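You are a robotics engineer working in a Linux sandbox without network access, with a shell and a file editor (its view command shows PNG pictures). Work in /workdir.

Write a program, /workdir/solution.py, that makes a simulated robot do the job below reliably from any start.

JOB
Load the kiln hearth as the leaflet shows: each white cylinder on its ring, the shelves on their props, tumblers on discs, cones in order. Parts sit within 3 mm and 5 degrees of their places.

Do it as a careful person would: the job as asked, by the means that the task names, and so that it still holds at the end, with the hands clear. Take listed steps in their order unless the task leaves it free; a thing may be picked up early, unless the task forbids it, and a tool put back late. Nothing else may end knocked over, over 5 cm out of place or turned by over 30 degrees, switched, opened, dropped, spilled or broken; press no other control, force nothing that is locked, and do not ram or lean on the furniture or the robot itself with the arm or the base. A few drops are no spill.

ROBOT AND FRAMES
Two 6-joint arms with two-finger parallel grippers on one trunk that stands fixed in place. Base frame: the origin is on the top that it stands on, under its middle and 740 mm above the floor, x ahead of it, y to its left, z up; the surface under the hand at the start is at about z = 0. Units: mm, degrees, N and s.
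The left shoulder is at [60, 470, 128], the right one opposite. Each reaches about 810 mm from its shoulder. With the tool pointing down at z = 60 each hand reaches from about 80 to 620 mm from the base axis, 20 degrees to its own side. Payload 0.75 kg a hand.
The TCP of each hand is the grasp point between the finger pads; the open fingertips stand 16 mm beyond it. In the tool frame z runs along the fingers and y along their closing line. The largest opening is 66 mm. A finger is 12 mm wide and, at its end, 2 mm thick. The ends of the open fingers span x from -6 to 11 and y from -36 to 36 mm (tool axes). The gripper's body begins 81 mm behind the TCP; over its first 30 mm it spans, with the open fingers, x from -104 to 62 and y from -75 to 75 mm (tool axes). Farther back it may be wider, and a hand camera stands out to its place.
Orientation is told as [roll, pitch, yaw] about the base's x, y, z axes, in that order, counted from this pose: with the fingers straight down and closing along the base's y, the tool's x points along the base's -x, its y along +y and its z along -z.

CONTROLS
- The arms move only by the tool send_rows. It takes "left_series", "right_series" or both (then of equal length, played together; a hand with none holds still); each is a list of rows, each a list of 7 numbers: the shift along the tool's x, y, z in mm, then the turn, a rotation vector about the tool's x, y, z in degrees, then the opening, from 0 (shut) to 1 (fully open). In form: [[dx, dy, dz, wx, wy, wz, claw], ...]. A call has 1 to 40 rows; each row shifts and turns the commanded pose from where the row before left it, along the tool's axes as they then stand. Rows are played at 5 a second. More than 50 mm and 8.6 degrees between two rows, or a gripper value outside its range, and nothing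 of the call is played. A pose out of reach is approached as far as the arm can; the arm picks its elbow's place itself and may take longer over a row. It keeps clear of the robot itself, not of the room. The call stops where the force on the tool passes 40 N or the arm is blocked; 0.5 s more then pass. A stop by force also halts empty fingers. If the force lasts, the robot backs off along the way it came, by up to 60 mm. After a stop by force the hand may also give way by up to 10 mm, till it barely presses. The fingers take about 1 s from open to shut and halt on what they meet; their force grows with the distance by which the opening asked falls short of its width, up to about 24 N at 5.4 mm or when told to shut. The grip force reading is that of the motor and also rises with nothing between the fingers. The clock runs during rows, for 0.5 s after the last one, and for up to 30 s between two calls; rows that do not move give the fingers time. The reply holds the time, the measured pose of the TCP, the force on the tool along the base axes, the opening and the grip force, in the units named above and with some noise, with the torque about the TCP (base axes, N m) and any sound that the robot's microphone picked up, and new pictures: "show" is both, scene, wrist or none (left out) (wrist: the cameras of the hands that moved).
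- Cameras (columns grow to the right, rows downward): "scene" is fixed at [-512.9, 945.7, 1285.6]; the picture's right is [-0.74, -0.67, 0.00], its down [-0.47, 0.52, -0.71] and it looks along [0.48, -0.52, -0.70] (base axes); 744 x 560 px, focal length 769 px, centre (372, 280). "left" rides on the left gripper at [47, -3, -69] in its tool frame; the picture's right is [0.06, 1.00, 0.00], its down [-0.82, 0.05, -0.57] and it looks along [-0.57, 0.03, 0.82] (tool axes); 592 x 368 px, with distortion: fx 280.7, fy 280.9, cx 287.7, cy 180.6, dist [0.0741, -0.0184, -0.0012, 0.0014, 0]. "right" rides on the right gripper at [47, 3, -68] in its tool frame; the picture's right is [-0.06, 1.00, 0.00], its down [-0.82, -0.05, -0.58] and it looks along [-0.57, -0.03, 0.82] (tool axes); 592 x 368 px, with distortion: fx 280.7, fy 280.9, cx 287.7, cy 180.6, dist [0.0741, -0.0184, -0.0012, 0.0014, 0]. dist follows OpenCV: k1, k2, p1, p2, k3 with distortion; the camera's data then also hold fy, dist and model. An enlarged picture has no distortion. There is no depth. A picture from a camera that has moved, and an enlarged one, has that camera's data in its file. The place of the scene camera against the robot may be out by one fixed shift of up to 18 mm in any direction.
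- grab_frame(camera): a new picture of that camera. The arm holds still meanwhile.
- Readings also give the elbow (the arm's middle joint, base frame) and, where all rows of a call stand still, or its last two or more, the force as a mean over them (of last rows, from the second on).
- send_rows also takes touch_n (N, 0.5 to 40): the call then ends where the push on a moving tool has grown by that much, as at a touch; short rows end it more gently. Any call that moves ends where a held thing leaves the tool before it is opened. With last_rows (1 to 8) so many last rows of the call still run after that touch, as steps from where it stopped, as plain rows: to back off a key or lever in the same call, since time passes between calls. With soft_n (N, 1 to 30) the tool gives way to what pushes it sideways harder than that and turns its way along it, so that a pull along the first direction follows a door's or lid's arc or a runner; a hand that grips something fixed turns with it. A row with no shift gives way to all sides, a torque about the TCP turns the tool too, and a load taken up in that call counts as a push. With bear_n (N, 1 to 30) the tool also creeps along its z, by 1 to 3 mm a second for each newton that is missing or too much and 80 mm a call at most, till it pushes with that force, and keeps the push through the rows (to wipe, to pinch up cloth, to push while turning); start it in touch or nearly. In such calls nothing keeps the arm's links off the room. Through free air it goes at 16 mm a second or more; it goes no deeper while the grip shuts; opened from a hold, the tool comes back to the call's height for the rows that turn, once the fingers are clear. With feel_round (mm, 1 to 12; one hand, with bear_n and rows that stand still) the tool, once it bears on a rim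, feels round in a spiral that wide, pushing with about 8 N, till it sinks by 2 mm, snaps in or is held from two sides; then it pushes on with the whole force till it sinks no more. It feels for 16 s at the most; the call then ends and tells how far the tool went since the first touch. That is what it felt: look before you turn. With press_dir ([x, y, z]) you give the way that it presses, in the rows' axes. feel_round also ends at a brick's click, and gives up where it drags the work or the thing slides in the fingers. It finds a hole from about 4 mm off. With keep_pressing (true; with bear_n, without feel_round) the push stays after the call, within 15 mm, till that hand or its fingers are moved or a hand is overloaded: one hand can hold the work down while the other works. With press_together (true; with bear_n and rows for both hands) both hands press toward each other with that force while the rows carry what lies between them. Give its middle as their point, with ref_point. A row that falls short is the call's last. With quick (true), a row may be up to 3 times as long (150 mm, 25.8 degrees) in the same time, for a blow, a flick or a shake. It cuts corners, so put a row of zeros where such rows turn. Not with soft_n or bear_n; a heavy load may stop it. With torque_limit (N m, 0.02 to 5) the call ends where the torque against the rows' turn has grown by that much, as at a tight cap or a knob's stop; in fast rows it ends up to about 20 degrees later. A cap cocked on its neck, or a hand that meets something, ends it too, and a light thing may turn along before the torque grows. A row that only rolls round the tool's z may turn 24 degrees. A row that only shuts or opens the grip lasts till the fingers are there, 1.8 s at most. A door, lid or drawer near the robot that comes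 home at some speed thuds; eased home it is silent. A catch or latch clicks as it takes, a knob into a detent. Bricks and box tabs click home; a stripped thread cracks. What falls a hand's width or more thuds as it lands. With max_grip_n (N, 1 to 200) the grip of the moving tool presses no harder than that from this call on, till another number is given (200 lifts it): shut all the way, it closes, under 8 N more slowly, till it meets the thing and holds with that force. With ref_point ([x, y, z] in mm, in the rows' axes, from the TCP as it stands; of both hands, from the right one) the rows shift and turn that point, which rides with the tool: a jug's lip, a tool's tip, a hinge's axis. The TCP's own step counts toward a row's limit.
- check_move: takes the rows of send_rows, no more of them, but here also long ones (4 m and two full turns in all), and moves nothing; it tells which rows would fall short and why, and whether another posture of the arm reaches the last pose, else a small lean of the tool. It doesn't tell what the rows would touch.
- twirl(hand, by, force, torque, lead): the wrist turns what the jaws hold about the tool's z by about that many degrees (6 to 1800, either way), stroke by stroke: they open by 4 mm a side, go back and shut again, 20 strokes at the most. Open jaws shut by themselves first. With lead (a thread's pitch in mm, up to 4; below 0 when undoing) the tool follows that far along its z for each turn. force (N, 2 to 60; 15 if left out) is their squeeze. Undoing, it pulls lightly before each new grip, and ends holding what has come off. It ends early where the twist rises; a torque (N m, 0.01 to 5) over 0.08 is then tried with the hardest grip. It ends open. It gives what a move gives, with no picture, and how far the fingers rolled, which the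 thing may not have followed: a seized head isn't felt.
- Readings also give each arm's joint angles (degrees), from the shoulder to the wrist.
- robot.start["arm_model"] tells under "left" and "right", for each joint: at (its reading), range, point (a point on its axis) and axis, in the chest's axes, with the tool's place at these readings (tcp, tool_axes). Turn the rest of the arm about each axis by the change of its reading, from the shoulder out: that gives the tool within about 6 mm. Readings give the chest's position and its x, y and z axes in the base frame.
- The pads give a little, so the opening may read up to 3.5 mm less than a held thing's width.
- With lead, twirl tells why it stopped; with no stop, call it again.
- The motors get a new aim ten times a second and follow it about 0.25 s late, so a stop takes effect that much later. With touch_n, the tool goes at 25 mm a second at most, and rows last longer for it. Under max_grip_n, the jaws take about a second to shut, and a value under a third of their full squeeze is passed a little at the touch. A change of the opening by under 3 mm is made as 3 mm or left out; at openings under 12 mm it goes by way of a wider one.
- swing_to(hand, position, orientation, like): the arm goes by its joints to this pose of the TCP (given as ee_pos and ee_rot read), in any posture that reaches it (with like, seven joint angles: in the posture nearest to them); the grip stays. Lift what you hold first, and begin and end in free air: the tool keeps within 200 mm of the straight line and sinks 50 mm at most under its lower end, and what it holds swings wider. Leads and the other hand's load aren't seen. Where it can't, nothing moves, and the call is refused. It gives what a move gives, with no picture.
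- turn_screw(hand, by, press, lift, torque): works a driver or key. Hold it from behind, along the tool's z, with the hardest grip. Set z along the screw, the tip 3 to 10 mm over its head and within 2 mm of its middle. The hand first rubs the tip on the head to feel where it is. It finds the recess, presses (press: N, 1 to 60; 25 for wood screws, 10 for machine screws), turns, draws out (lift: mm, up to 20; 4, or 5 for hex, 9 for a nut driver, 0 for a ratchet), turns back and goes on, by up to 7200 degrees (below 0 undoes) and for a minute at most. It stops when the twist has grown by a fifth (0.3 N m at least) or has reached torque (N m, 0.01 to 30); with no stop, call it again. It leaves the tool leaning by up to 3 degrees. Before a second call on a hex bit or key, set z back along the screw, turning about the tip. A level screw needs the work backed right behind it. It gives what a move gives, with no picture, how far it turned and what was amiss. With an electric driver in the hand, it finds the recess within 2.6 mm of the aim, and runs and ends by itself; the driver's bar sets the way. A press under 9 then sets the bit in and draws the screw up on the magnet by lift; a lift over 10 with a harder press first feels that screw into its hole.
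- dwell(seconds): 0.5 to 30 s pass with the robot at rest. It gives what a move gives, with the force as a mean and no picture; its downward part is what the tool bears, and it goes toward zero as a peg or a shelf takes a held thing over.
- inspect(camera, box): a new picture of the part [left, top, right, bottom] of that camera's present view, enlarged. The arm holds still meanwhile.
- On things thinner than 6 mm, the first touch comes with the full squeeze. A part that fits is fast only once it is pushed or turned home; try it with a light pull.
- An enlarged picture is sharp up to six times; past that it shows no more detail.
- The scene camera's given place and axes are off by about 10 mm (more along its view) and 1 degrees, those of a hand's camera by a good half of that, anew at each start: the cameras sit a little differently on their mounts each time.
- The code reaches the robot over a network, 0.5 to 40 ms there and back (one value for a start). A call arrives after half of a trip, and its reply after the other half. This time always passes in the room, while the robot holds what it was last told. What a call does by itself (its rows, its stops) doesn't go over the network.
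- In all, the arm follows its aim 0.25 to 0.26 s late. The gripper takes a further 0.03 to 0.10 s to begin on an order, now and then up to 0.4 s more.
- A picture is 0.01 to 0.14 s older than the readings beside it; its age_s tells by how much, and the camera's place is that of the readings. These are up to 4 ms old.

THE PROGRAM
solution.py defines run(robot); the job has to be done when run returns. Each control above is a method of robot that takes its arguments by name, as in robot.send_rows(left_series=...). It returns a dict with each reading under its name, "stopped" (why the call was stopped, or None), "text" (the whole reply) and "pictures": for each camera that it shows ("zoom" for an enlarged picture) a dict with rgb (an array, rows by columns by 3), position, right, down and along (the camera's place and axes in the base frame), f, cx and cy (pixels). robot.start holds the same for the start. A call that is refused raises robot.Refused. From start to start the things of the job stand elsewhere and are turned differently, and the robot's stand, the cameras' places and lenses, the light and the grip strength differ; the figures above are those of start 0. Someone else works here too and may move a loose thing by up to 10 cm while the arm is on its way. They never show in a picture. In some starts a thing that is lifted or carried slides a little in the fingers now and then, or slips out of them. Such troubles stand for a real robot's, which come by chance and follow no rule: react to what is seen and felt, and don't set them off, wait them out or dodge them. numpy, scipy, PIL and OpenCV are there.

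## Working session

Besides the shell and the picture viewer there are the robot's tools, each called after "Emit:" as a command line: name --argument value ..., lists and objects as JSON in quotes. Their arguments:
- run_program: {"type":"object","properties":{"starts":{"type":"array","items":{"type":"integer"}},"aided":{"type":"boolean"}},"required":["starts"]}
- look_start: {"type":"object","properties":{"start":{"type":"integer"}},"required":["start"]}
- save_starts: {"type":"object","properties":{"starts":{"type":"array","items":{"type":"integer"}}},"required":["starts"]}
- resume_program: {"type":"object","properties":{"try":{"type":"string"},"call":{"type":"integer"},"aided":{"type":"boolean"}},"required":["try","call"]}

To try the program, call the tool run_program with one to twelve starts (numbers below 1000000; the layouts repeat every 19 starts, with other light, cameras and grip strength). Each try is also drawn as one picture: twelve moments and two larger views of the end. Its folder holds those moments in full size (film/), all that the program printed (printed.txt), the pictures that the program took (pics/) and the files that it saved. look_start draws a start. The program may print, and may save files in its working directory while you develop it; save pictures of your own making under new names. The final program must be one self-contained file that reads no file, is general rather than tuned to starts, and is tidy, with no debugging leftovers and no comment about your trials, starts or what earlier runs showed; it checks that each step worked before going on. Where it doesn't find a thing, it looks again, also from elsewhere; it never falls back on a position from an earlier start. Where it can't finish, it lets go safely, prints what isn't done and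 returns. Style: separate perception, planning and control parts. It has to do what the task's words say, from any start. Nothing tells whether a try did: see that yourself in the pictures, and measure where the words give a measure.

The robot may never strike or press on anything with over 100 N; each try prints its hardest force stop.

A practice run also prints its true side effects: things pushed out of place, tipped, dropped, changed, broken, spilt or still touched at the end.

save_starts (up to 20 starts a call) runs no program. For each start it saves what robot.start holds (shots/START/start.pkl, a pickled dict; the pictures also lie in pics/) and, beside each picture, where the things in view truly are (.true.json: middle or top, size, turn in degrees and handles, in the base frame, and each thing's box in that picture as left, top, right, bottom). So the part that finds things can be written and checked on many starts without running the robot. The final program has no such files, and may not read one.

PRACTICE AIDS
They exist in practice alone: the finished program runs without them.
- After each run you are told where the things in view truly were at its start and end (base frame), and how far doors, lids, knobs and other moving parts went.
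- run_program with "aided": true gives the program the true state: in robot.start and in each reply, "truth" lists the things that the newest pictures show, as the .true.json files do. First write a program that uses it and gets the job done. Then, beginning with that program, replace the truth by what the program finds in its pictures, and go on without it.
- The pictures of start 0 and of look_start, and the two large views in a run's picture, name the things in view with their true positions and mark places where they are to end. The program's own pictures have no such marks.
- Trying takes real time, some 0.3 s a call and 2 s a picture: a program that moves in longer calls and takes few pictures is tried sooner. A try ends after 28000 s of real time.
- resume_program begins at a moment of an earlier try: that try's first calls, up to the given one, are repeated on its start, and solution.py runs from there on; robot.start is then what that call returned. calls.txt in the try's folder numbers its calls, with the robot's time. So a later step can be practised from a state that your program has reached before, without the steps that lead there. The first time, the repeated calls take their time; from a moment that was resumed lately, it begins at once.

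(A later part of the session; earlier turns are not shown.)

View /workdir/pics/leaf.png

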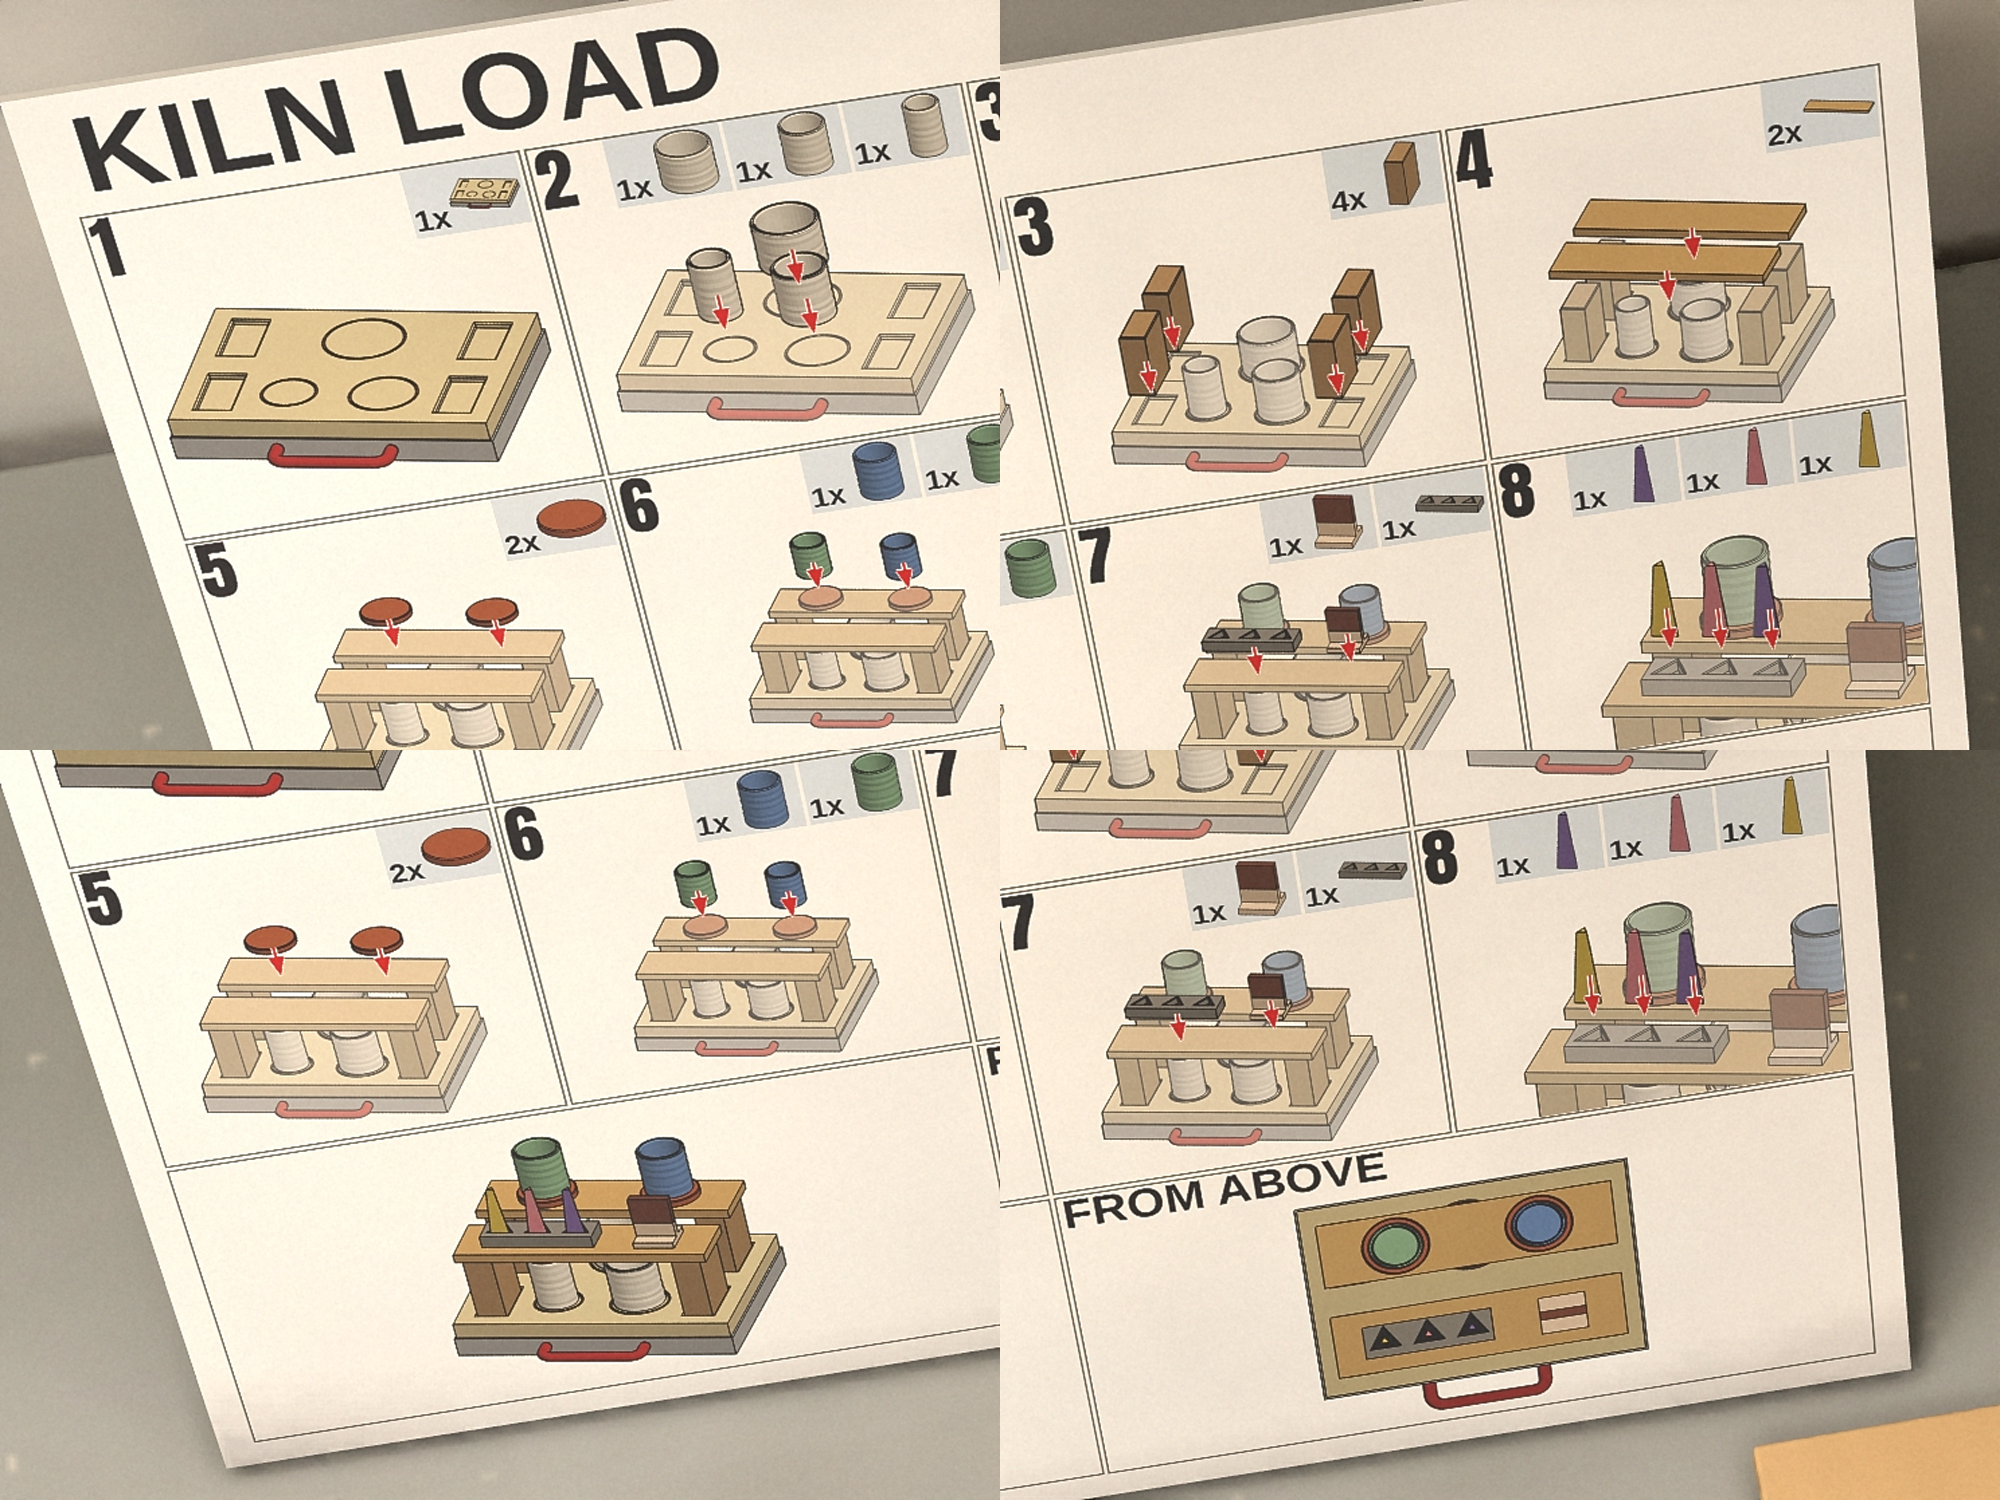

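```bash
cd /workdir; mkdir -p dev; cat > dev/kin.py <<'EOF'
import numpy as np
from scipy.spatial.transform import Rotation as Ro
R0=np.diag([-1.,1,-1])
def rot(rpy): return Ro.from_euler('xyz',rpy,degrees=True).as_matrix()@R0
def rows(p0,Ra,p1,Rb,claw,step=30,turn=6):
    rv=Ro.from_matrix(Ra.T@Rb).as_rotvec()
    n=int(max(1,np.ceil(np.linalg.norm(p1-p0)/step),np.ceil(np.degrees(np.linalg.norm(rv))/turn)))
    out=[];R=Ra
    for i in range(n):
        out.append([*(R.T@(p1-p0)/n),*np.degrees(rv/n),claw]); R=R@Ro.from_rotvec(rv/n).as_matrix()
    return [[float(x) for x in r] for r in out]
EOF
cat dev/kin.py > solution.py; cat >> solution.py <<'EOF'
import os,time,pickle
def run(robot):
    print(os.getcwd(),os.cpu_count(),os.listdir('.'), os.path.exists('/workdir/layouts.txt'))
    r=robot.start
    h='right'
    log=[]
    def say(tag):
        print(tag,r['time_s'],r[h+'_ee_pos'],r[h+'_ee_rot'],r[h+'_joint angles'],r[h+'_wrist_force'],r['stopped'])
    def go(h,p,rpy,show='none'):
        nonlocal r
        r=robot.send_rows(**{h+'_series':rows(np.array(r[h+'_ee_pos']),rot(r[h+'_ee_rot']),np.array(p,float),rot(rpy),1.0)},show=show)
    go('left',[250,400,300],[0,0,0])
    say('start')
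    go(h,[330,-150,200],[0,0,0]); say('go')
    print({k:type(v) for k,v in r.items()})
    t=time.time()
    for i in range(3):
        r=robot.send_rows(right_series=[[0,0,0,0,0,0,1]]*2,show='none'); say('zero')
    r=robot.dwell(seconds=3); say('dwell')
    for ax in range(3):
        for sg in (1,-1):
            for i in range(7):
                row=[0,0,0,0,0,0,1]; row[ax]=sg*1.0
                r=robot.send_rows(right_series=[row,[0]*6+[1]],show='none'); say(f'ax{ax} {sg}')
    print('t',time.time()-t)
    t=time.time(); a=np.random.rand(1000,1000); a@a; print('mm',time.time()-t)
    t=time.time(); s=0
    for i in range(3000000): s+=i
    print('loop',time.time()-t)
    t=time.time(); z=robot.grab_frame(camera='right'); print('grab',time.time()-t, z.keys(), z['text'])
    t=time.time(); z=robot.inspect(camera='right',box=[0,0,592,368]); print('insp',time.time()-t, z.keys(), z['text'])
    t=time.time(); z=robot.grab_frame(camera='scene'); print('grab',time.time()-t)
    t=time.time(); z=robot.inspect(camera='scene',box=[200,200,400,350]); print('insp',time.time()-t)
    print(robot.check_move(right_series=[[0,400,0,0,0,0,1]]))
    print([m for m in dir(robot) if not m.startswith('_')])
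EOF
```

```text
(no output)
```

Emit:
run_program --starts '[16]'

```text
start 16: the program ran to its end; ended at 48 s after 53 calls; force stops 0; side effects: none; picture: runs/004_start16/film.png
truly, at the start (base frame, mm): kiln hearth middle [356.0, 36.0, 23.0], turned -87.0 degrees; shelf prop middle [293.0, 250.0, 47.0], turned -142.0 degrees; shelf prop middle [161.0, 336.0, 38.0], turned 56.0 degrees; shelf prop middle [205.0, 129.0, 38.0], turned 17.0 degrees; shelf prop middle [251.0, 340.0, 47.0], turned 52.0 degrees; narrow porcelain cylinder middle [503.0, -350.0, 39.0], turned -57.0 degrees; medium porcelain cylinder middle [434.0, -411.0, 32.0], turned -85.0 degrees; wide porcelain cylinder middle [490.0, -256.0, 33.0], turned 48.0 degrees; kiln shelf middle [462.0, 325.0, 22.0], turned -90.0 degrees; firing disc middle [94.0, -190.0, 4.0], turned 135.0 degrees; dipped tumbler middle [337.0, -194.0, 35.0], turned -7.0 degrees; kiln shelf middle [372.0, 325.0, 22.0], turned -90.0 degrees; firing disc middle [309.0, -464.0, 4.0], turned 116.0 degrees; dipped tumbler middle [382.0, -262.0, 35.0], turned -90.0 degrees; cone plaque middle [254.0, -215.0, 16.0], turned 86.0 degrees; witness cone middle [191.0, -466.0, 30.0], turned -169.0 degrees
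truly, at the end (base frame, mm): kiln hearth middle [356.0, 36.0, 23.0], turned -87.0 degrees; shelf prop middle [293.0, 250.0, 47.0], turned -142.0 degrees; shelf prop middle [161.0, 336.0, 38.0], turned 56.0 degrees; shelf prop middle [205.0, 129.0, 38.0], turned 17.0 degrees; shelf prop middle [251.0, 340.0, 47.0], turned 52.0 degrees; narrow porcelain cylinder middle [503.0, -350.0, 39.0], turned -57.0 degrees; medium porcelain cylinder middle [434.0, -411.0, 32.0], turned -85.0 degrees; wide porcelain cylinder middle [490.0, -256.0, 33.0], turned 48.0 degrees; kiln shelf middle [462.0, 325.0, 22.0], turned -90.0 degrees; firing disc middle [94.0, -190.0, 4.0], turned 135.0 degrees; dipped tumbler middle [337.0, -194.0, 35.0], turned -7.0 degrees; kiln shelf middle [372.0, 325.0, 22.0], turned -90.0 degrees; firing disc middle [309.0, -464.0, 4.0], turned 116.0 degrees; dipped tumbler middle [382.0, -262.0, 35.0], turned -90.0 degrees; cone plaque middle [254.0, -215.0, 16.0], turned 86.0 degrees; witness cone middle [191.0, -466.0, 30.0], turned -169.0 degrees
.0, 79.5, 0.0, 88.4, 50.1] [5.4, 6.1, 4.8] None
ax1 -1 35.4 [330.2, -148.4, 199.4] [-0.2, 0.1, 0.0] [50.0, 12.1, 0.0, 79.8, 0.0, 88.4, 49.9] [5.9, 7.9, 4.6] None
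ax2 1 36.4 [329.9, -149.0, 198.0] [-0.4, 0.3, 0.0] [50.0, 12.1, 0.0, 80.0, 0.0, 88.4, 49.9] [7.0, 8.0, 4.5] None
ax2 1 37.3 [329.6, -149.6, 196.0] [-0.4, 0.3, 0.0] [50.0, 12.1, 0.0, 80.5, 0.0, 88.0, 49.9] [7.5, 9.1, 5.3] None
ax2 1 38.2 [329.8, -149.5, 195.9] [-0.4, 0.2, 0.0] [50.0, 12.1, 0.0, 80.5, 0.0, 87.9, 49.9] [6.1, 7.7, 5.4] None
ax2 1 39.1 [329.8, -149.5, 195.8] [-0.4, 0.2, 0.0] [49.9, 12.1, 0.0, 80.5, 0.0, 87.9, 49.9] [1.8, 1.8, 2.2] None
ax2 1 40.0 [330.1, -149.3, 195.7] [-0.3, 0.2, 0.0] [49.9, 12.0, 0.0, 80.6, 0.0, 87.8, 49.9] [3.3, 5.2, 3.4] None
ax2 1 40.9 [329.8, -149.3, 194.0] [-0.3, 0.2, 0.0] [49.9, 12.0, 0.0, 80.9, 0.0, 87.5, 49.9] [6.8, 7.9, 5.8] None
ax2 1 41.8 [330.0, -149.0, 193.3] [-0.2, 0.1, 0.0] [49.9, 12.0, 0.0, 81.0, 0.0, 87.3, 49.9] [5.7, 7.0, 6.2] None
ax2 -1 42.7 [329.9, -149.1, 193.2] [-0.2, 0.1, 0.0] [49.9, 12.0, 0.0, 81.0, 0.0, 87.3, 49.9] [2.3, 1.6, 0.3] None
ax2 -1 43.6 [329.9, -149.1, 193.2] [-0.2, 0.1, 0.0] [49.9, 12.0, 0.0, 81.0, 0.0, 87.3, 49.9] [1.8, 1.4, 0.9] None
ax2 -1 44.6 [329.9, -149.1, 193.3] [-0.2, 0.1, 0.0] [49.9, 12.0, 0.0, 81.0, 0.0, 87.3, 49.9] [0.0, -0.5, -2.7] None
ax2 -1 45.5 [329.6, -149.5, 193.5] [-0.3, 0.2, 0.0] [49.9, 12.0, 0.0, 81.0, 0.0, 87.4, 49.9] [-4.0, -3.0, -5.4] None
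ax2 -1 46.4 [329.5, -150.0, 193.8] [-0.5, 0.3, 0.0] [49.9, 12.0, 0.0, 80.9, 0.0, 87.6, 49.9] [-5.1, -5.1, -6.0] None
ax2 -1 47.3 [329.4, -149.8, 195.2] [-0.4, 0.3, 0.0] [49.9, 12.0, 0.0, 80.7, 0.0, 87.9, 49.9] [-6.4, -6.9, -7.8] None
ax2 -1 48.2 [329.5, -150.2, 196.2] [-0.5, 0.3, 0.0] [49.9, 12.0, 0.0, 80.5, 0.0, 88.1, 49.9] [-6.2, -7.1, -8.5] None
t 11.617871046066284
mm 0.03829050064086914
loop 0.08223438262939453
grab 0.37353038787841797 dict_keys(['stopped', 'text', 'taken', 'pictures']) taken
insp 0.26936793327331543 dict_keys(['stopped', 'text', '1.04 times; it has an f, cx and cy of its own', 'pictures']) 1.04 times; it has an f, cx and cy of its own
grab 0.3518340587615967
insp 0.34908223152160645
{'stopped': None, 'text': 'right hand would fall short: row 1 (row 1: the arm is stretched; short by 251.0 mm and 0.0 degrees; no clear posture reaches the last pose from here)', 'right hand would fall short': 'row 1 (row 1: the arm is stretched; short by 251.0 mm and 0.0 degrees; no clear posture reaches the last pose from here)', 'pictures': {}}
['Refused', 'start']
```

```bash
cd /workdir; cat runs/004*/printed.txt
```

```text
/workdir/runs/004_start16 2 ['.link', 'solution.py', 'printed.txt', 'pics'] True
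start 2.5 [322.4, -147.0, 263.9] [-0.5, 0.5, 0.0] [50.9, 12.6, 0.0, 66.6, 0.1, 101.5, 50.8] [-2.2, -1.6, -2.6] None
go 3.6 [330.5, -147.4, 199.6] [-0.4, 0.4, 0.0] [50.0, 12.5, 0.0, 79.2, 0.1, 88.9, 50.0] [7.4, 10.0, 4.9] None
{'stopped': <class 'NoneType'>, 'text': <class 'str'>, 'time_s': <class 'float'>, 'left_ee_pos': <class 'list'>, 'left_ee_rot': <class 'list'>, 'left_wrist_force': <class 'list'>, 'left_wrist_torque': <class 'list'>, 'left_finger_gap': <class 'float'>, 'left_gripper_force': <class 'float'>, 'left_joint angles': <class 'list'>, 'left_elbow': <class 'list'>, 'right_ee_pos': <class 'list'>, 'right_ee_rot': <class 'list'>, 'right_wrist_force': <class 'list'>, 'right_wrist_torque': <class 'list'>, 'right_finger_gap': <class 'float'>, 'right_gripper_force': <class 'float'>, 'right_joint angles': <class 'list'>, 'right_elbow': <class 'list'>, "right joints allow a turn about the tool's z of": <class 'list'>, 'chest position': <class 'list'>, 'chest axes': <class 'list'>, 'pictures': <class 'dict'>}
zero 4.6 [330.5, -147.6, 198.4] [-0.4, 0.4, 0.0] [50.0, 12.5, 0.0, 79.3, 0.1, 88.8, 50.0] [7.9, 9.4, 4.7] None
zero 5.5 [330.5, -147.7, 198.3] [-0.4, 0.4, 0.0] [50.0, 12.5, 0.0, 79.4, 0.1, 88.8, 50.0] [7.0, 8.9, 5.2] None
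zero 6.4 [330.5, -147.8, 198.2] [-0.5, 0.4, 0.0] [50.0, 12.5, 0.0, 79.4, 0.1, 88.7, 50.0] [5.9, 8.4, 3.8] None
dwell 9.9 [330.4, -148.3, 198.1] [-0.5, 0.4, -0.1] [49.9, 12.4, 0.0, 79.5, 0.0, 88.7, 50.0] [4.9, 5.8, 2.7] None
ax0 1 10.8 [330.4, -148.4, 197.7] [-0.5, 0.4, -0.1] [49.9, 12.4, 0.0, 79.6, 0.0, 88.6, 50.0] [8.3, 9.9, 5.5] None
ax0 1 11.7 [330.2, -148.6, 196.6] [-0.5, 0.5, -0.1] [49.9, 12.4, 0.0, 79.9, 0.0, 88.5, 50.0] [8.3, 9.8, 5.1] None
ax0 1 12.6 [328.5, -148.8, 194.4] [-0.7, 0.6, 0.0] [50.1, 12.4, 0.0, 80.3, 0.0, 88.3, 50.1] [10.4, 11.5, 4.9] None
ax0 1 13.6 [328.0, -148.9, 193.9] [-0.8, 0.6, 0.0] [50.1, 12.3, 0.0, 80.5, 0.0, 88.3, 50.1] [10.4, 11.3, 4.5] None
ax0 1 14.5 [327.9, -148.9, 193.9] [-0.8, 0.7, 0.0] [50.2, 12.3, 0.0, 80.5, 0.0, 88.2, 50.1] [9.4, 11.5, 4.3] None
ax0 1 15.4 [326.7, -148.7, 193.4] [-0.9, 0.7, 0.0] [50.3, 12.3, 0.0, 80.7, 0.0, 88.2, 50.3] [11.2, 11.8, 5.5] None
ax0 1 16.3 [325.1, -148.6, 192.8] [-1.0, 0.8, 0.0] [50.5, 12.2, 0.0, 80.9, 0.0, 88.2, 50.5] [11.7, 13.1, 4.4] None
ax0 -1 17.2 [324.9, -148.8, 192.7] [-1.0, 0.8, 0.0] [50.5, 12.1, 0.0, 81.0, 0.0, 88.1, 50.5] [10.5, 12.4, 3.9] None
ax0 -1 18.1 [324.8, -148.8, 192.7] [-1.0, 0.8, 0.0] [50.5, 12.1, 0.0, 81.1, 0.0, 88.1, 50.5] [8.0, 9.8, 1.7] None
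ax0 -1 19.0 [324.8, -148.8, 192.8] [-1.0, 0.8, 0.0] [50.5, 12.1, 0.0, 81.1, 0.0, 88.1, 50.5] [4.3, 7.7, 0.2] None
ax0 -1 19.9 [325.4, -149.6, 192.9] [-0.9, 0.7, 0.0] [50.4, 12.1, 0.0, 81.1, 0.0, 88.1, 50.3] [2.4, 4.1, -1.2] None
ax0 -1 20.9 [325.7, -149.7, 193.2] [-0.9, 0.7, 0.0] [50.3, 12.0, 0.0, 81.0, 0.0, 88.1, 50.3] [-1.1, 0.7, -4.9] None
ax0 -1 21.8 [327.4, -150.1, 194.2] [-0.8, 0.6, 0.0] [50.1, 12.0, 0.0, 80.9, 0.0, 88.1, 50.1] [-5.0, -4.4, -6.5] None
ax0 -1 22.7 [328.7, -149.8, 195.7] [-0.6, 0.4, 0.0] [50.0, 12.0, 0.0, 80.6, 0.0, 88.1, 50.0] [-5.6, -4.5, -6.5] None
ax1 1 23.6 [328.9, -149.6, 196.2] [-0.5, 0.4, 0.0] [50.0, 12.0, 0.0, 80.5, 0.0, 88.1, 50.0] [-5.2, -5.9, -6.6] None
ax1 1 24.5 [329.3, -149.0, 197.5] [-0.3, 0.2, 0.0] [50.0, 12.0, 0.0, 80.2, 0.0, 88.2, 50.0] [-6.0, -7.6, -6.5] None
ax1 1 25.4 [329.5, -148.5, 198.3] [-0.2, 0.2, 0.0] [50.0, 12.0, 0.0, 80.1, 0.0, 88.2, 50.0] [-7.8, -7.8, -6.8] None
ax1 1 26.3 [329.7, -147.6, 199.9] [-0.1, 0.0, 0.0] [50.1, 12.0, 0.0, 79.8, 0.0, 88.3, 50.0] [-7.3, -10.6, -7.1] None
ax1 1 27.2 [330.0, -147.0, 200.7] [0.0, -0.1, 0.0] [50.1, 12.0, 0.0, 79.6, 0.0, 88.3, 50.1] [-8.6, -11.5, -6.5] None
ax1 1 28.1 [329.8, -146.3, 201.8] [0.1, -0.2, 0.0] [50.2, 12.1, 0.0, 79.4, 0.0, 88.4, 50.2] [-8.3, -10.9, -7.6] None
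ax1 1 29.1 [329.8, -146.1, 202.1] [0.2, -0.2, 0.0] [50.2, 12.1, 0.0, 79.3, 0.0, 88.4, 50.2] [-7.9, -10.7, -7.0] None
ax1 -1 30.0 [329.9, -145.9, 202.2] [0.2, -0.2, 0.0] [50.2, 12.1, 0.0, 79.2, 0.0, 88.4, 50.2] [-7.6, -10.7, -6.2] None
ax1 -1 30.9 [329.9, -145.8, 202.3] [0.2, -0.2, 0.0] [50.2, 12.1, 0.0, 79.2, 0.0, 88.4, 50.2] [-1.8, -3.2, -0.4] None
ax1 -1 31.8 [329.9, -145.9, 202.2] [0.2, -0.2, 0.0] [50.2, 12.1, 0.0, 79.2, 0.0, 88.4, 50.2] [2.2, 1.0, 3.0] None
ax1 -1 32.7 [329.8, -145.9, 202.0] [0.1, -0.2, 0.0] [50.2, 12.1, 0.0, 79.3, 0.0, 88.4, 50.2] [3.0, 4.0, 2.5] None
ax1 -1 33.6 [329.6, -146.3, 201.0] [0.0, -0.1, 0.0] [50.2, 12.1, 0.0, 79.4, 0.0, 88.4, 50.2] [4.4, 7.2, 5.1] None
ax1 -1 34.5 [330.0, -146.8, 200.8] [0.0, -0.1, 0.0] [50.1, 12.1, 0.0, 79.5, 0.0, 88.4, 50.1] [5.4, 6.1, 4.8] None
ax1 -1 35.4 [330.2, -148.4, 199.4] [-0.2, 0.1, 0.0] [50.0, 12.1, 0.0, 79.8, 0.0, 88.4, 49.9] [5.9, 7.9, 4.6] None
ax2 1 36.4 [329.9, -149.0, 198.0] [-0.4, 0.3, 0.0] [50.0, 12.1, 0.0, 80.0, 0.0, 88.4, 49.9] [7.0, 8.0, 4.5] None
ax2 1 37.3 [329.6, -149.6, 196.0] [-0.4, 0.3, 0.0] [50.0, 12.1, 0.0, 80.5, 0.0, 88.0, 49.9] [7.5, 9.1, 5.3] None
ax2 1 38.2 [329.8, -149.5, 195.9] [-0.4, 0.2, 0.0] [50.0, 12.1, 0.0, 80.5, 0.0, 87.9, 49.9] [6.1, 7.7, 5.4] None
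ax2 1 39.1 [329.8, -149.5, 195.8] [-0.4, 0.2, 0.0] [49.9, 12.1, 0.0, 80.5, 0.0, 87.9, 49.9] [1.8, 1.8, 2.2] None
ax2 1 40.0 [330.1, -149.3, 195.7] [-0.3, 0.2, 0.0] [49.9, 12.0, 0.0, 80.6, 0.0, 87.8, 49.9] [3.3, 5.2, 3.4] None
ax2 1 40.9 [329.8, -149.3, 194.0] [-0.3, 0.2, 0.0] [49.9, 12.0, 0.0, 80.9, 0.0, 87.5, 49.9] [6.8, 7.9, 5.8] None
ax2 1 41.8 [330.0, -149.0, 193.3] [-0.2, 0.1, 0.0] [49.9, 12.0, 0.0, 81.0, 0.0, 87.3, 49.9] [5.7, 7.0, 6.2] None
ax2 -1 42.7 [329.9, -149.1, 193.2] [-0.2, 0.1, 0.0] [49.9, 12.0, 0.0, 81.0, 0.0, 87.3, 49.9] [2.3, 1.6, 0.3] None
ax2 -1 43.6 [329.9, -149.1, 193.2] [-0.2, 0.1, 0.0] [49.9, 12.0, 0.0, 81.0, 0.0, 87.3, 49.9] [1.8, 1.4, 0.9] None
ax2 -1 44.6 [329.9, -149.1, 193.3] [-0.2, 0.1, 0.0] [49.9, 12.0, 0.0, 81.0, 0.0, 87.3, 49.9] [0.0, -0.5, -2.7] None
ax2 -1 45.5 [329.6, -149.5, 193.5] [-0.3, 0.2, 0.0] [49.9, 12.0, 0.0, 81.0, 0.0, 87.4, 49.9] [-4.0, -3.0, -5.4] None
ax2 -1 46.4 [329.5, -150.0, 193.8] [-0.5, 0.3, 0.0] [49.9, 12.0, 0.0, 80.9, 0.0, 87.6, 49.9] [-5.1, -5.1, -6.0] None
ax2 -1 47.3 [329.4, -149.8, 195.2] [-0.4, 0.3, 0.0] [49.9, 12.0, 0.0, 80.7, 0.0, 87.9, 49.9] [-6.4, -6.9, -7.8] None
ax2 -1 48.2 [329.5, -150.2, 196.2] [-0.5, 0.3, 0.0] [49.9, 12.0, 0.0, 80.5, 0.0, 88.1, 49.9] [-6.2, -7.1, -8.5] None
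t 11.617871046066284
mm 0.03829050064086914
loop 0.08223438262939453
grab 0.37353038787841797 dict_keys(['stopped', 'text', 'taken', 'pictures']) taken
insp 0.26936793327331543 dict_keys(['stopped', 'text', '1.04 times; it has an f, cx and cy of its own', 'pictures']) 1.04 times; it has an f, cx and cy of its own
grab 0.3518340587615967
insp 0.34908223152160645
{'stopped': None, 'text': 'right hand would fall short: row 1 (row 1: the arm is stretched; short by 251.0 mm and 0.0 degrees; no clear posture reaches the last pose from here)', 'right hand would fall short': 'row 1 (row 1: the arm is stretched; short by 251.0 mm and 0.0 degrees; no clear posture reaches the last pose from here)', 'pictures': {}}
['Refused', 'start']
```

```bash
cd /workdir; cat > dev/kin.py <<'EOF'
import numpy as np, pickle, cv2
from scipy.spatial.transform import Rotation as Ro
R0=np.diag([-1.,1,-1])
def rot(rpy): return Ro.from_euler('xyz',rpy,degrees=True).as_matrix()@R0
def rv(v): return cv2.Rodrigues(np.array(v,float))[0]
def logR(R): return Ro.from_matrix(R).as_rotvec()
def Rx(a): return rv([np.radians(a),0,0])
def Ry(a): return rv([0,np.radians(a),0])
def Rz(a): return rv([0,0,np.radians(a)])
def T(R=np.eye(3),p=(0,0,0)):
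    M=np.eye(4); M[:3,:3]=R; M[:3,3]=p; return M
SG={'left':1,'right':-1}
LIM=np.array([[-175,175],[-104,70],[2,178],[-175,175],[-105,126],[-175,175]],float)
def fk(h,q,frames=False):
    s=SG[h]
    # q: waist, shoulder, elbow, roll, pitch, roll2
    F=[]
    M=T(Rz(-s*q[0]),(60,470*s,128)); F.append(M)
    M=M@T(Ry(q[1])); F.append(M)
    M=M@T(Ry(q[2]-90),(60,0,300)); F.append(M)
    M=M@T(Rx(-s*q[3]),(200,0,0)); F.append(M)
    M=M@T(Ry(q[4]),(100,0,0)); F.append(M)
    M=M@T(Rx(-s*q[5]),(105,0,0)); F.append(M)
    M=M@T(Ry(90),(95,0,0))@T(Rz(0))
    return (M,F) if frames else M
def q6(r,h): 
    a=r[h+'_joint angles']; return np.array([a[0],a[1],a[3],a[4],a[5],a[6]])
def pose(r,h): return T(rot(r[h+'_ee_rot']),r[h+'_ee_pos'])
def rows(A,B,claw,step=30,turn=6):
    p0,Ra,p1,Rb=A[:3,3],A[:3,:3],B[:3,3],B[:3,:3]
    v=logR(Ra.T@Rb)
    n=int(max(1,np.ceil(np.linalg.norm(p1-p0)/step),np.ceil(np.degrees(np.linalg.norm(v))/turn)))
    out=[];R=Ra
    for i in range(n):
        out.append([*(R.T@(p1-p0)/n),*np.degrees(v/n),claw]); R=R@rv(v/n)
    return [[float(x) for x in r] for r in out]
def ik(h,M,flip=False):
    s=SG[h]
    w=M[:3,3]-200*M[:3,2]-np.array([60,470*s,128])
    az=np.degrees(np.arctan2(w[1],w[0])); r=np.hypot(w[0],w[1]); d=np.hypot(r,w[2])
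    L1=np.hypot(60,300);L2=300;a0=np.degrees(np.arctan2(60,300))
    c=(d*d-L1*L1-L2*L2)/(2*L1*L2)
    if abs(c)>1: return None
    b=np.degrees(np.arccos(c))
    q2=np.degrees(np.arctan2(r,w[2]))-np.degrees(np.arctan2(L2*np.sin(np.radians(b)),L1+L2*c))-a0
    q3=b+a0
    W=(Rz(az)@Ry(q2+q3-90)).T@M[:3,:3]@Ry(-90)
    p=np.degrees(np.arccos(np.clip(W[0,0],-1,1)))
    a=np.degrees(np.arctan2(W[1,0],-W[2,0])); e=np.degrees(np.arctan2(W[0,1],W[0,2]))
    if flip: p=-p; a=(a+360)%360-180; e=(e+360)%360-180
    return np.array([-s*az,q2,q3,-s*a,p,-s*e])
class Dev:
    def __init__(s,robot):
        s.robot=robot; s.r=robot.start; s.cmd={h:pose(s.r,h) for h in SG}; s.log=[('start',None,robot.start)]; s.claw={'left':1.,'right':1.}
    def go(s,h,M,show='none',claw=None,rest=1,**kw):
        if claw is not None: s.claw[h]=claw
        step=kw.pop('step',30); turn=kw.pop('turn',6)
        R=rows(s.cmd[h],M,s.claw[h],step,turn)+[[0]*6+[s.claw[h]]]*rest
        for i in range(0,len(R),40):
            s.r=s.robot.send_rows(**{h+'_series':R[i:i+40]},show=show if i+40>=len(R) else 'none',**kw)
        s.cmd[h]=M.copy()
        if 'short' in s.r['text'] or s.r['stopped']: print([l for l in s.r['text'].split('\n') if 'short' in l],s.r['stopped'])
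        s.log.append(('go',(h,M.copy()),s.r)); return s.r
    def zoom(s,cam,box):
        z=s.robot.inspect(camera=cam,box=[int(b) for b in box]); s.log.append(('zoom',(cam,box),z)); return z['pictures']['zoom']
    def grab(s,cam):
        z=s.robot.grab_frame(camera=cam); s.log.append(('grab',cam,z)); return z['pictures'][cam]
    def zoom_at(s,cam,pic,X,k=6):
        u=proj(pic,np.array(X,float)); H,W=pic['rgb'].shape[:2]
        x0=np.clip(u[0]-W/k/2,0,W-W/k-1); y0=np.clip(u[1]-H/k/2,0,H-H/k-1)
        return s.zoom(cam,[x0,y0,x0+W/k,y0+H/k])
    def save(s): pickle.dump(s.log,open('log.pkl','wb'))
def camR(p): return np.array([p['right'],p['down'],p['along']]).T
def proj(p,X):
    c=(X-p['position'])@camR(p); return np.stack([p['f']*c[...,0]/c[...,2]+p['cx'],p.get('fy',p['f'])*c[...,1]/c[...,2]+p['cy']],-1)
def P(p,rpy): return T(rot(rpy),p)
EOF
python3 - <<'EOF'
import sys; sys.path.insert(0,'/workdir/dev')
from kin import *
np.set_printoptions(precision=2,suppress=True)
for s in (0,1,4):
    d=pickle.load(open(f'/workdir/shots/{s}/start.pkl','rb'))
    for h in SG:
        q=np.array(d['arm_model'][h]['at'])[[0,1,3,4,5,6]]
        M=fk(h,q); A=pose(d,h)
        print(h,M[:3,3]-A[:3,3],np.degrees(logR(A[:3,:3].T@M[:3,:3])),ik(h,A)-q)
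r={'right_joint angles':[63.7, 12.0, 0.0, 64.9, -22.6, 91.6, 60.9],'right_ee_pos': [327.7, -101.3, 296.5],'right_ee_rot': [-0.3, -25.2, -0.1]}
print(ik('right',pose(r,'right')))
for s in range(19):
    d=pickle.load(open(f'/workdir/shots/{s}/start.pkl','rb'))
    o=[]
    for h in SG:
        p=d['pictures'][h]; C=np.linalg.inv(pose(d,h))@T(camR(p),p['position'])
        o+=[C[:3,3].round(1),C[:3,2],p['f'],p['cx'],p['cy'],p['rgb'].shape[:2]]
    p=d['pictures']['scene']
    print(s,*o,p['f'],p['rgb'].shape,d['pictures']['left'].get('dist'),d['arm_model']['left']['point'][0])
EOF
```

```text
left [ 0.5  -0.4  -0.12] [0.04 0.05 0.08] [ 0.06 -0.12  0.11 -0.07  0.01  0.11]
right [ 0.28  0.21 -0.5 ] [ 0.    0.03 -0.03] [ 0.02 -0.08  0.04 -0.02  0.03  0.05]
left [ 0.12 -0.22 -0.81] [0.01 0.01 0.04] [ 0.01  0.15 -0.46 -0.02  0.32  0.04]
right [0.1  0.35 0.04] [ 0.02 -0.   -0.05] [-0.06 -0.06  0.06  0.02 -0.01 -0.01]
left [ 0.19 -0.32 -0.47] [-0.03  0.02  0.01] [-0.01 -0.11  0.1   0.   -0.02  0.  ]
right [ 0.42  0.04 -0.43] [ 0.01  0.05 -0.01] [-0.01 -0.11  0.05  0.01  0.02 -0.  ]
[ 63.73  11.85  65.01 -22.62  91.57  60.95]
0 [ 46.5  -3.5 -67.6] [-0.57  0.03  0.82] 280.7 287.7 180.6 (368, 592) [ 46.6   2.1 -68.4] [-0.57 -0.04  0.82] 280.7 287.7 180.6 (368, 592) 769.3 (560, 744, 3) [ 0.07 -0.02 -0.    0.    0.  ] [60.0, 470.0, -48.0]
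1 [ 47.5  -2.2 -67.3] [-0.57  0.03  0.82] 280.7 287.7 180.6 (368, 592) [ 48.1   3.1 -68.7] [-0.58 -0.03  0.82] 280.7 287.7 180.6 (368, 592) 769.3 (560, 744, 3) [ 0.07 -0.02 -0.    0.    0.  ] [60.0, 470.0, -48.0]
2 [ 48.1  -2.9 -67.3] [-0.57  0.03  0.82] 280.7 287.7 180.6 (368, 592) [ 47.7   1.9 -68.6] [-0.57 -0.03  0.82] 280.7 287.7 180.6 (368, 592) 769.3 (560, 744, 3) [ 0.07 -0.02 -0.    0.    0.  ] [60.0, 470.0, -48.0]
3 [ 46.8  -3.4 -67.4] [-0.57  0.03  0.82] 280.7 287.7 180.6 (368, 592) [ 46.1   2.9 -68.5] [-0.57 -0.04  0.82] 280.7 287.7 180.6 (368, 592) 666.6 (560, 744, 3) [ 0.07 -0.02 -0.    0.    0.  ] [60.0, 470.0, -48.0]
4 [ 48.   -3.5 -67.4] [-0.57  0.04  0.82] 280.7 287.7 180.6 (368, 592) [ 47.7   2.1 -68.5] [-0.57 -0.03  0.82] 280.7 287.7 180.6 (368, 592) 769.3 (560, 744, 3) [ 0.07 -0.02 -0.    0.    0.  ] [60.0, 470.0, -48.0]
5 [ 47.9  -2.2 -67.4] [-0.57  0.03  0.82] 280.7 287.7 180.6 (368, 592) [ 47.9   2.8 -68.3] [-0.57 -0.03  0.82] 280.7 287.7 180.6 (368, 592) 543.3 (560, 744, 3) [ 0.07 -0.02 -0.    0.    0.  ] [60.0, 470.0, -48.0]
6 [ 48.   -2.7 -67.1] [-0.57  0.03  0.82] 280.7 287.7 180.6 (368, 592) [ 47.9   2.2 -68.4] [-0.57 -0.04  0.82] 280.7 287.7 180.6 (368, 592) 769.3 (560, 744, 3) [ 0.07 -0.02 -0.    0.    0.  ] [60.0, 470.0, -48.0]
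7 [ 47.   -3.6 -67.5] [-0.57  0.03  0.82] 280.7 287.7 180.6 (368, 592) [ 47.1   2.  -68.7] [-0.57 -0.04  0.82] 280.7 287.7 180.6 (368, 592) 635.2 (560, 744, 3) [ 0.07 -0.02 -0.    0.    0.  ] [60.0, 470.0, -48.0]
8 [ 47.9  -3.2 -67.4] [-0.57  0.03  0.82] 280.7 287.7 180.6 (368, 592) [ 48.    1.9 -68.4] [-0.57 -0.03  0.82] 280.7 287.7 180.6 (368, 592) 769.3 (560, 744, 3) [ 0.07 -0.02 -0.    0.    0.  ] [60.0, 470.0, -48.0]
9 [ 47.3  -3.5 -67.8] [-0.57  0.03  0.82] 280.7 287.7 180.6 (368, 592) [ 47.5   2.  -68.7] [-0.57 -0.03  0.82] 280.7 287.7 180.6 (368, 592) 517.2 (560, 744, 3) [ 0.07 -0.02 -0.    0.    0.  ] [60.0, 470.0, -48.0]
10 [ 47.6  -2.4 -67.7] [-0.57  0.03  0.82] 280.7 287.7 180.6 (368, 592) [ 47.9   3.2 -68.6] [-0.57 -0.03  0.82] 280.7 287.7 180.6 (368, 592) 590.5 (560, 744, 3) [ 0.07 -0.02 -0.    0.    0.  ] [60.0, 470.0, -48.0]
11 [ 47.4  -2.4 -67.8] [-0.57  0.03  0.82] 280.7 287.7 180.6 (368, 592) [ 48.    3.3 -68.3] [-0.58 -0.03  0.82] 280.7 287.7 180.6 (368, 592) 769.3 (560, 744, 3) [ 0.07 -0.02 -0.    0.    0.  ] [60.0, 470.0, -48.0]
12 [ 47.6  -2.  -67.4] [-0.57  0.03  0.82] 280.7 287.7 180.6 (368, 592) [ 47.9   2.9 -68.9] [-0.57 -0.03  0.82] 280.7 287.7 180.6 (368, 592) 769.3 (560, 744, 3) [ 0.07 -0.02 -0.    0.    0.  ] [60.0, 470.0, -48.0]
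13 [ 47.6  -2.7 -67.3] [-0.57  0.04  0.82] 280.7 287.7 180.6 (368, 592) [ 48.    2.3 -68.3] [-0.57 -0.03  0.82] 280.7 287.7 180.6 (368, 592) 769.3 (560, 744, 3) [ 0.07 -0.02 -0.    0.    0.  ] [60.0, 470.0, -48.0]
14 [ 47.5  -2.7 -67.5] [-0.57  0.03  0.82] 280.7 287.7 180.6 (368, 592) [ 47.9   2.9 -68.4] [-0.57 -0.03  0.82] 280.7 287.7 180.6 (368, 592) 769.3 (560, 744, 3) [ 0.07 -0.02 -0.    0.    0.  ] [60.0, 470.0, -48.0]
15 [ 47.7  -2.7 -67.2] [-0.57  0.04  0.82] 280.7 287.7 180.6 (368, 592) [ 48.3   2.7 -68.7] [-0.57 -0.03  0.82] 280.7 287.7 180.6 (368, 592) 576.0 (560, 744, 3) [ 0.07 -0.02 -0.    0.    0.  ] [60.0, 470.0, -48.0]
16 [ 46.5  -3.5 -67.4] [-0.57  0.04  0.82] 280.7 287.7 180.6 (368, 592) [ 46.4   2.1 -68.5] [-0.57 -0.03  0.82] 280.7 287.7 180.6 (368, 592) 769.3 (560, 744, 3) [ 0.07 -0.02 -0.    0.    0.  ] [60.0, 470.0, -48.0]
17 [ 47.7  -3.  -67.3] [-0.57  0.03  0.82] 280.7 287.7 180.6 (368, 592) [ 47.7   1.8 -68.8] [-0.57 -0.03  0.82] 280.7 287.7 180.6 (368, 592) 769.3 (560, 744, 3) [ 0.07 -0.02 -0.    0.    0.  ] [60.0, 470.0, -48.0]
18 [ 47.7  -2.8 -67.9] [-0.58  0.04  0.82] 280.7 287.7 180.6 (368, 592) [ 47.9   2.7 -68.5] [-0.58 -0.03  0.82] 280.7 287.7 180.6 (368, 592) 769.3 (560, 744, 3) [ 0.07 -0.02 -0.    0.    0.  ] [60.0, 470.0, -48.0]
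```

```bash
cd /workdir; cat > solution.py <<'EOF'
import sys; sys.path.insert(0,'/workdir/dev')
from kin import *
def run(robot):
    d=Dev(robot)
    d.go('left',P([250,400,300],[0,0,0]))
    d.go('right',P([300,-560,300],[0,0,-20]),'both')
    sc=d.r['pictures']['scene']
    for X in [(356,36,40),(254,-215,16),(191,-466,30),(400,-190,30),(470,-300,30),(50,-205,30),(417,325,20),(250,280,40)]:
        d.zoom_at('scene',sc,X,6)
    # leaflet top view
    for p,rpy in [([400,-40,200],[0,-10,0]),([430,-50,190],[0,-15,0])]:
        r=d.go('right',P([330,-200,300],[0,0,0]))
        r=d.go('right',P(p,rpy),'wrist')
    # plaque, cone, tile
    for p,rpy,X in [([254,-215,140],[0,0,0],(254,-215,20)),([215,-215,120],[0,25,0],(254,-215,20)),([360,-180,150],[0,0,0],(400,-190,30)),([400,-130,150],[0,0,-90],(400,-190,30)),([230,-420,130],[0,0,-120],(191,-466,30)),([230,-420,130],[0,20,-120],(191,-466,30))]:
        r=d.go('right',P([p[0],p[1],220],rpy))
        r=d.go('right',P(p,rpy),'wrist')
        d.zoom_at('right',r['pictures']['right'],X,2.5)
        r=d.go('right',P([p[0],p[1],220],rpy))
    d.save()
EOF
```

```text
(no output)
```

Emit:
run_program --starts '[16]'

```text
start 16: the program ran to its end; ended at 47 s after 38 calls; force stops 0; side effects: none; picture: runs/005_start16/film.png
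truly, at the start (base frame, mm): kiln hearth middle [356.0, 36.0, 23.0], turned -87.0 degrees; shelf prop middle [293.0, 250.0, 47.0], turned -142.0 degrees; shelf prop middle [161.0, 336.0, 38.0], turned 56.0 degrees; shelf prop middle [205.0, 129.0, 38.0], turned 17.0 degrees; shelf prop middle [251.0, 340.0, 47.0], turned 52.0 degrees; narrow porcelain cylinder middle [503.0, -350.0, 39.0], turned -57.0 degrees; medium porcelain cylinder middle [434.0, -411.0, 32.0], turned -85.0 degrees; wide porcelain cylinder middle [490.0, -256.0, 33.0], turned 48.0 degrees; kiln shelf middle [462.0, 325.0, 22.0], turned -90.0 degrees; firing disc middle [94.0, -190.0, 4.0], turned 135.0 degrees; dipped tumbler middle [337.0, -194.0, 35.0], turned -7.0 degrees; kiln shelf middle [372.0, 325.0, 22.0], turned -90.0 degrees; firing disc middle [309.0, -464.0, 4.0], turned 116.0 degrees; dipped tumbler middle [382.0, -262.0, 35.0], turned -90.0 degrees; cone plaque middle [254.0, -215.0, 16.0], turned 86.0 degrees; witness cone middle [191.0, -466.0, 30.0], turned -169.0 degrees
truly, at the end (base frame, mm): kiln hearth middle [356.0, 36.0, 23.0], turned -87.0 degrees; shelf prop middle [293.0, 250.0, 47.0], turned -142.0 degrees; shelf prop middle [161.0, 336.0, 38.0], turned 56.0 degrees; shelf prop middle [205.0, 129.0, 38.0], turned 17.0 degrees; shelf prop middle [251.0, 340.0, 47.0], turned 52.0 degrees; narrow porcelain cylinder middle [503.0, -350.0, 39.0], turned -57.0 degrees; medium porcelain cylinder middle [434.0, -411.0, 32.0], turned -85.0 degrees; wide porcelain cylinder middle [490.0, -256.0, 33.0], turned 48.0 degrees; kiln shelf middle [462.0, 325.0, 22.0], turned -90.0 degrees; firing disc middle [94.0, -190.0, 4.0], turned 135.0 degrees; dipped tumbler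 middle [337.0, -194.0, 35.0], turned -7.0 degrees; kiln shelf middle [372.0, 325.0, 22.0], turned -90.0 degrees; firing disc middle [309.0, -464.0, 4.0], turned 116.0 degrees; dipped tumbler middle [382.0, -262.0, 35.0], turned -90.0 degrees; cone plaque middle [254.0, -215.0, 16.0], turned 86.0 degrees; witness cone middle [191.0, -466.0, 30.0], turned -169.0 degrees
```

```bash
cd /workdir; cat > dev/mont.py <<'EOF'
import sys,glob,cv2,numpy as np
def mont(ims,cols,out,size=None,labels=None):
    if size: ims=[cv2.resize(i,size,interpolation=cv2.INTER_AREA) for i in ims]
    H=max(i.shape[0] for i in ims);W=max(i.shape[1] for i in ims)
    rows=(len(ims)+cols-1)//cols
    M=np.zeros((rows*H,cols*W,3),np.uint8)
    for k,i in enumerate(ims):
        y,x=k//cols*H,k%cols*W
        M[y:y+i.shape[0],x:x+i.shape[1]]=i
        if labels: cv2.putText(M,str(labels[k]),(x+4,y+16),0,0.5,(0,0,255),2)
    cv2.imwrite(out,M)
if __name__=='__main__':
    cols=int(sys.argv[1]); fs=sys.argv[2:]
    size=None
    if 'x' in fs[0] and fs[0][0].isdigit(): size=tuple(map(int,fs[0].split('x'))); fs=fs[1:]
    mont([cv2.imread(f) for f in fs],cols,'/workdir/pics/m.png',size,[f.split('/')[-1][:-4] for f in fs])
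EOF
ls runs/005*/pics/*.png | xargs -n1 basename | tr '\n' ' '; python3 dev/mont.py 3 runs/005*/pics/00[3-9]_zoom.png runs/005*/pics/010_zoom.png runs/005*/pics/002_scene.png
```

```text
000_left.png 000_right.png 000_scene.png 002_right.png 002_scene.png 003_zoom.png 004_zoom.png 005_zoom.png 006_zoom.png 007_zoom.png 008_zoom.png 009_zoom.png 010_zoom.png 012_right.png 015_right.png 018_right.png 019_zoom.png 022_right.png 024_zoom.png 027_right.png 028_zoom.png 032_right.png 034_zoom.png 037_right.png 039_zoom.png 042_right.png 043_zoom.png 
```

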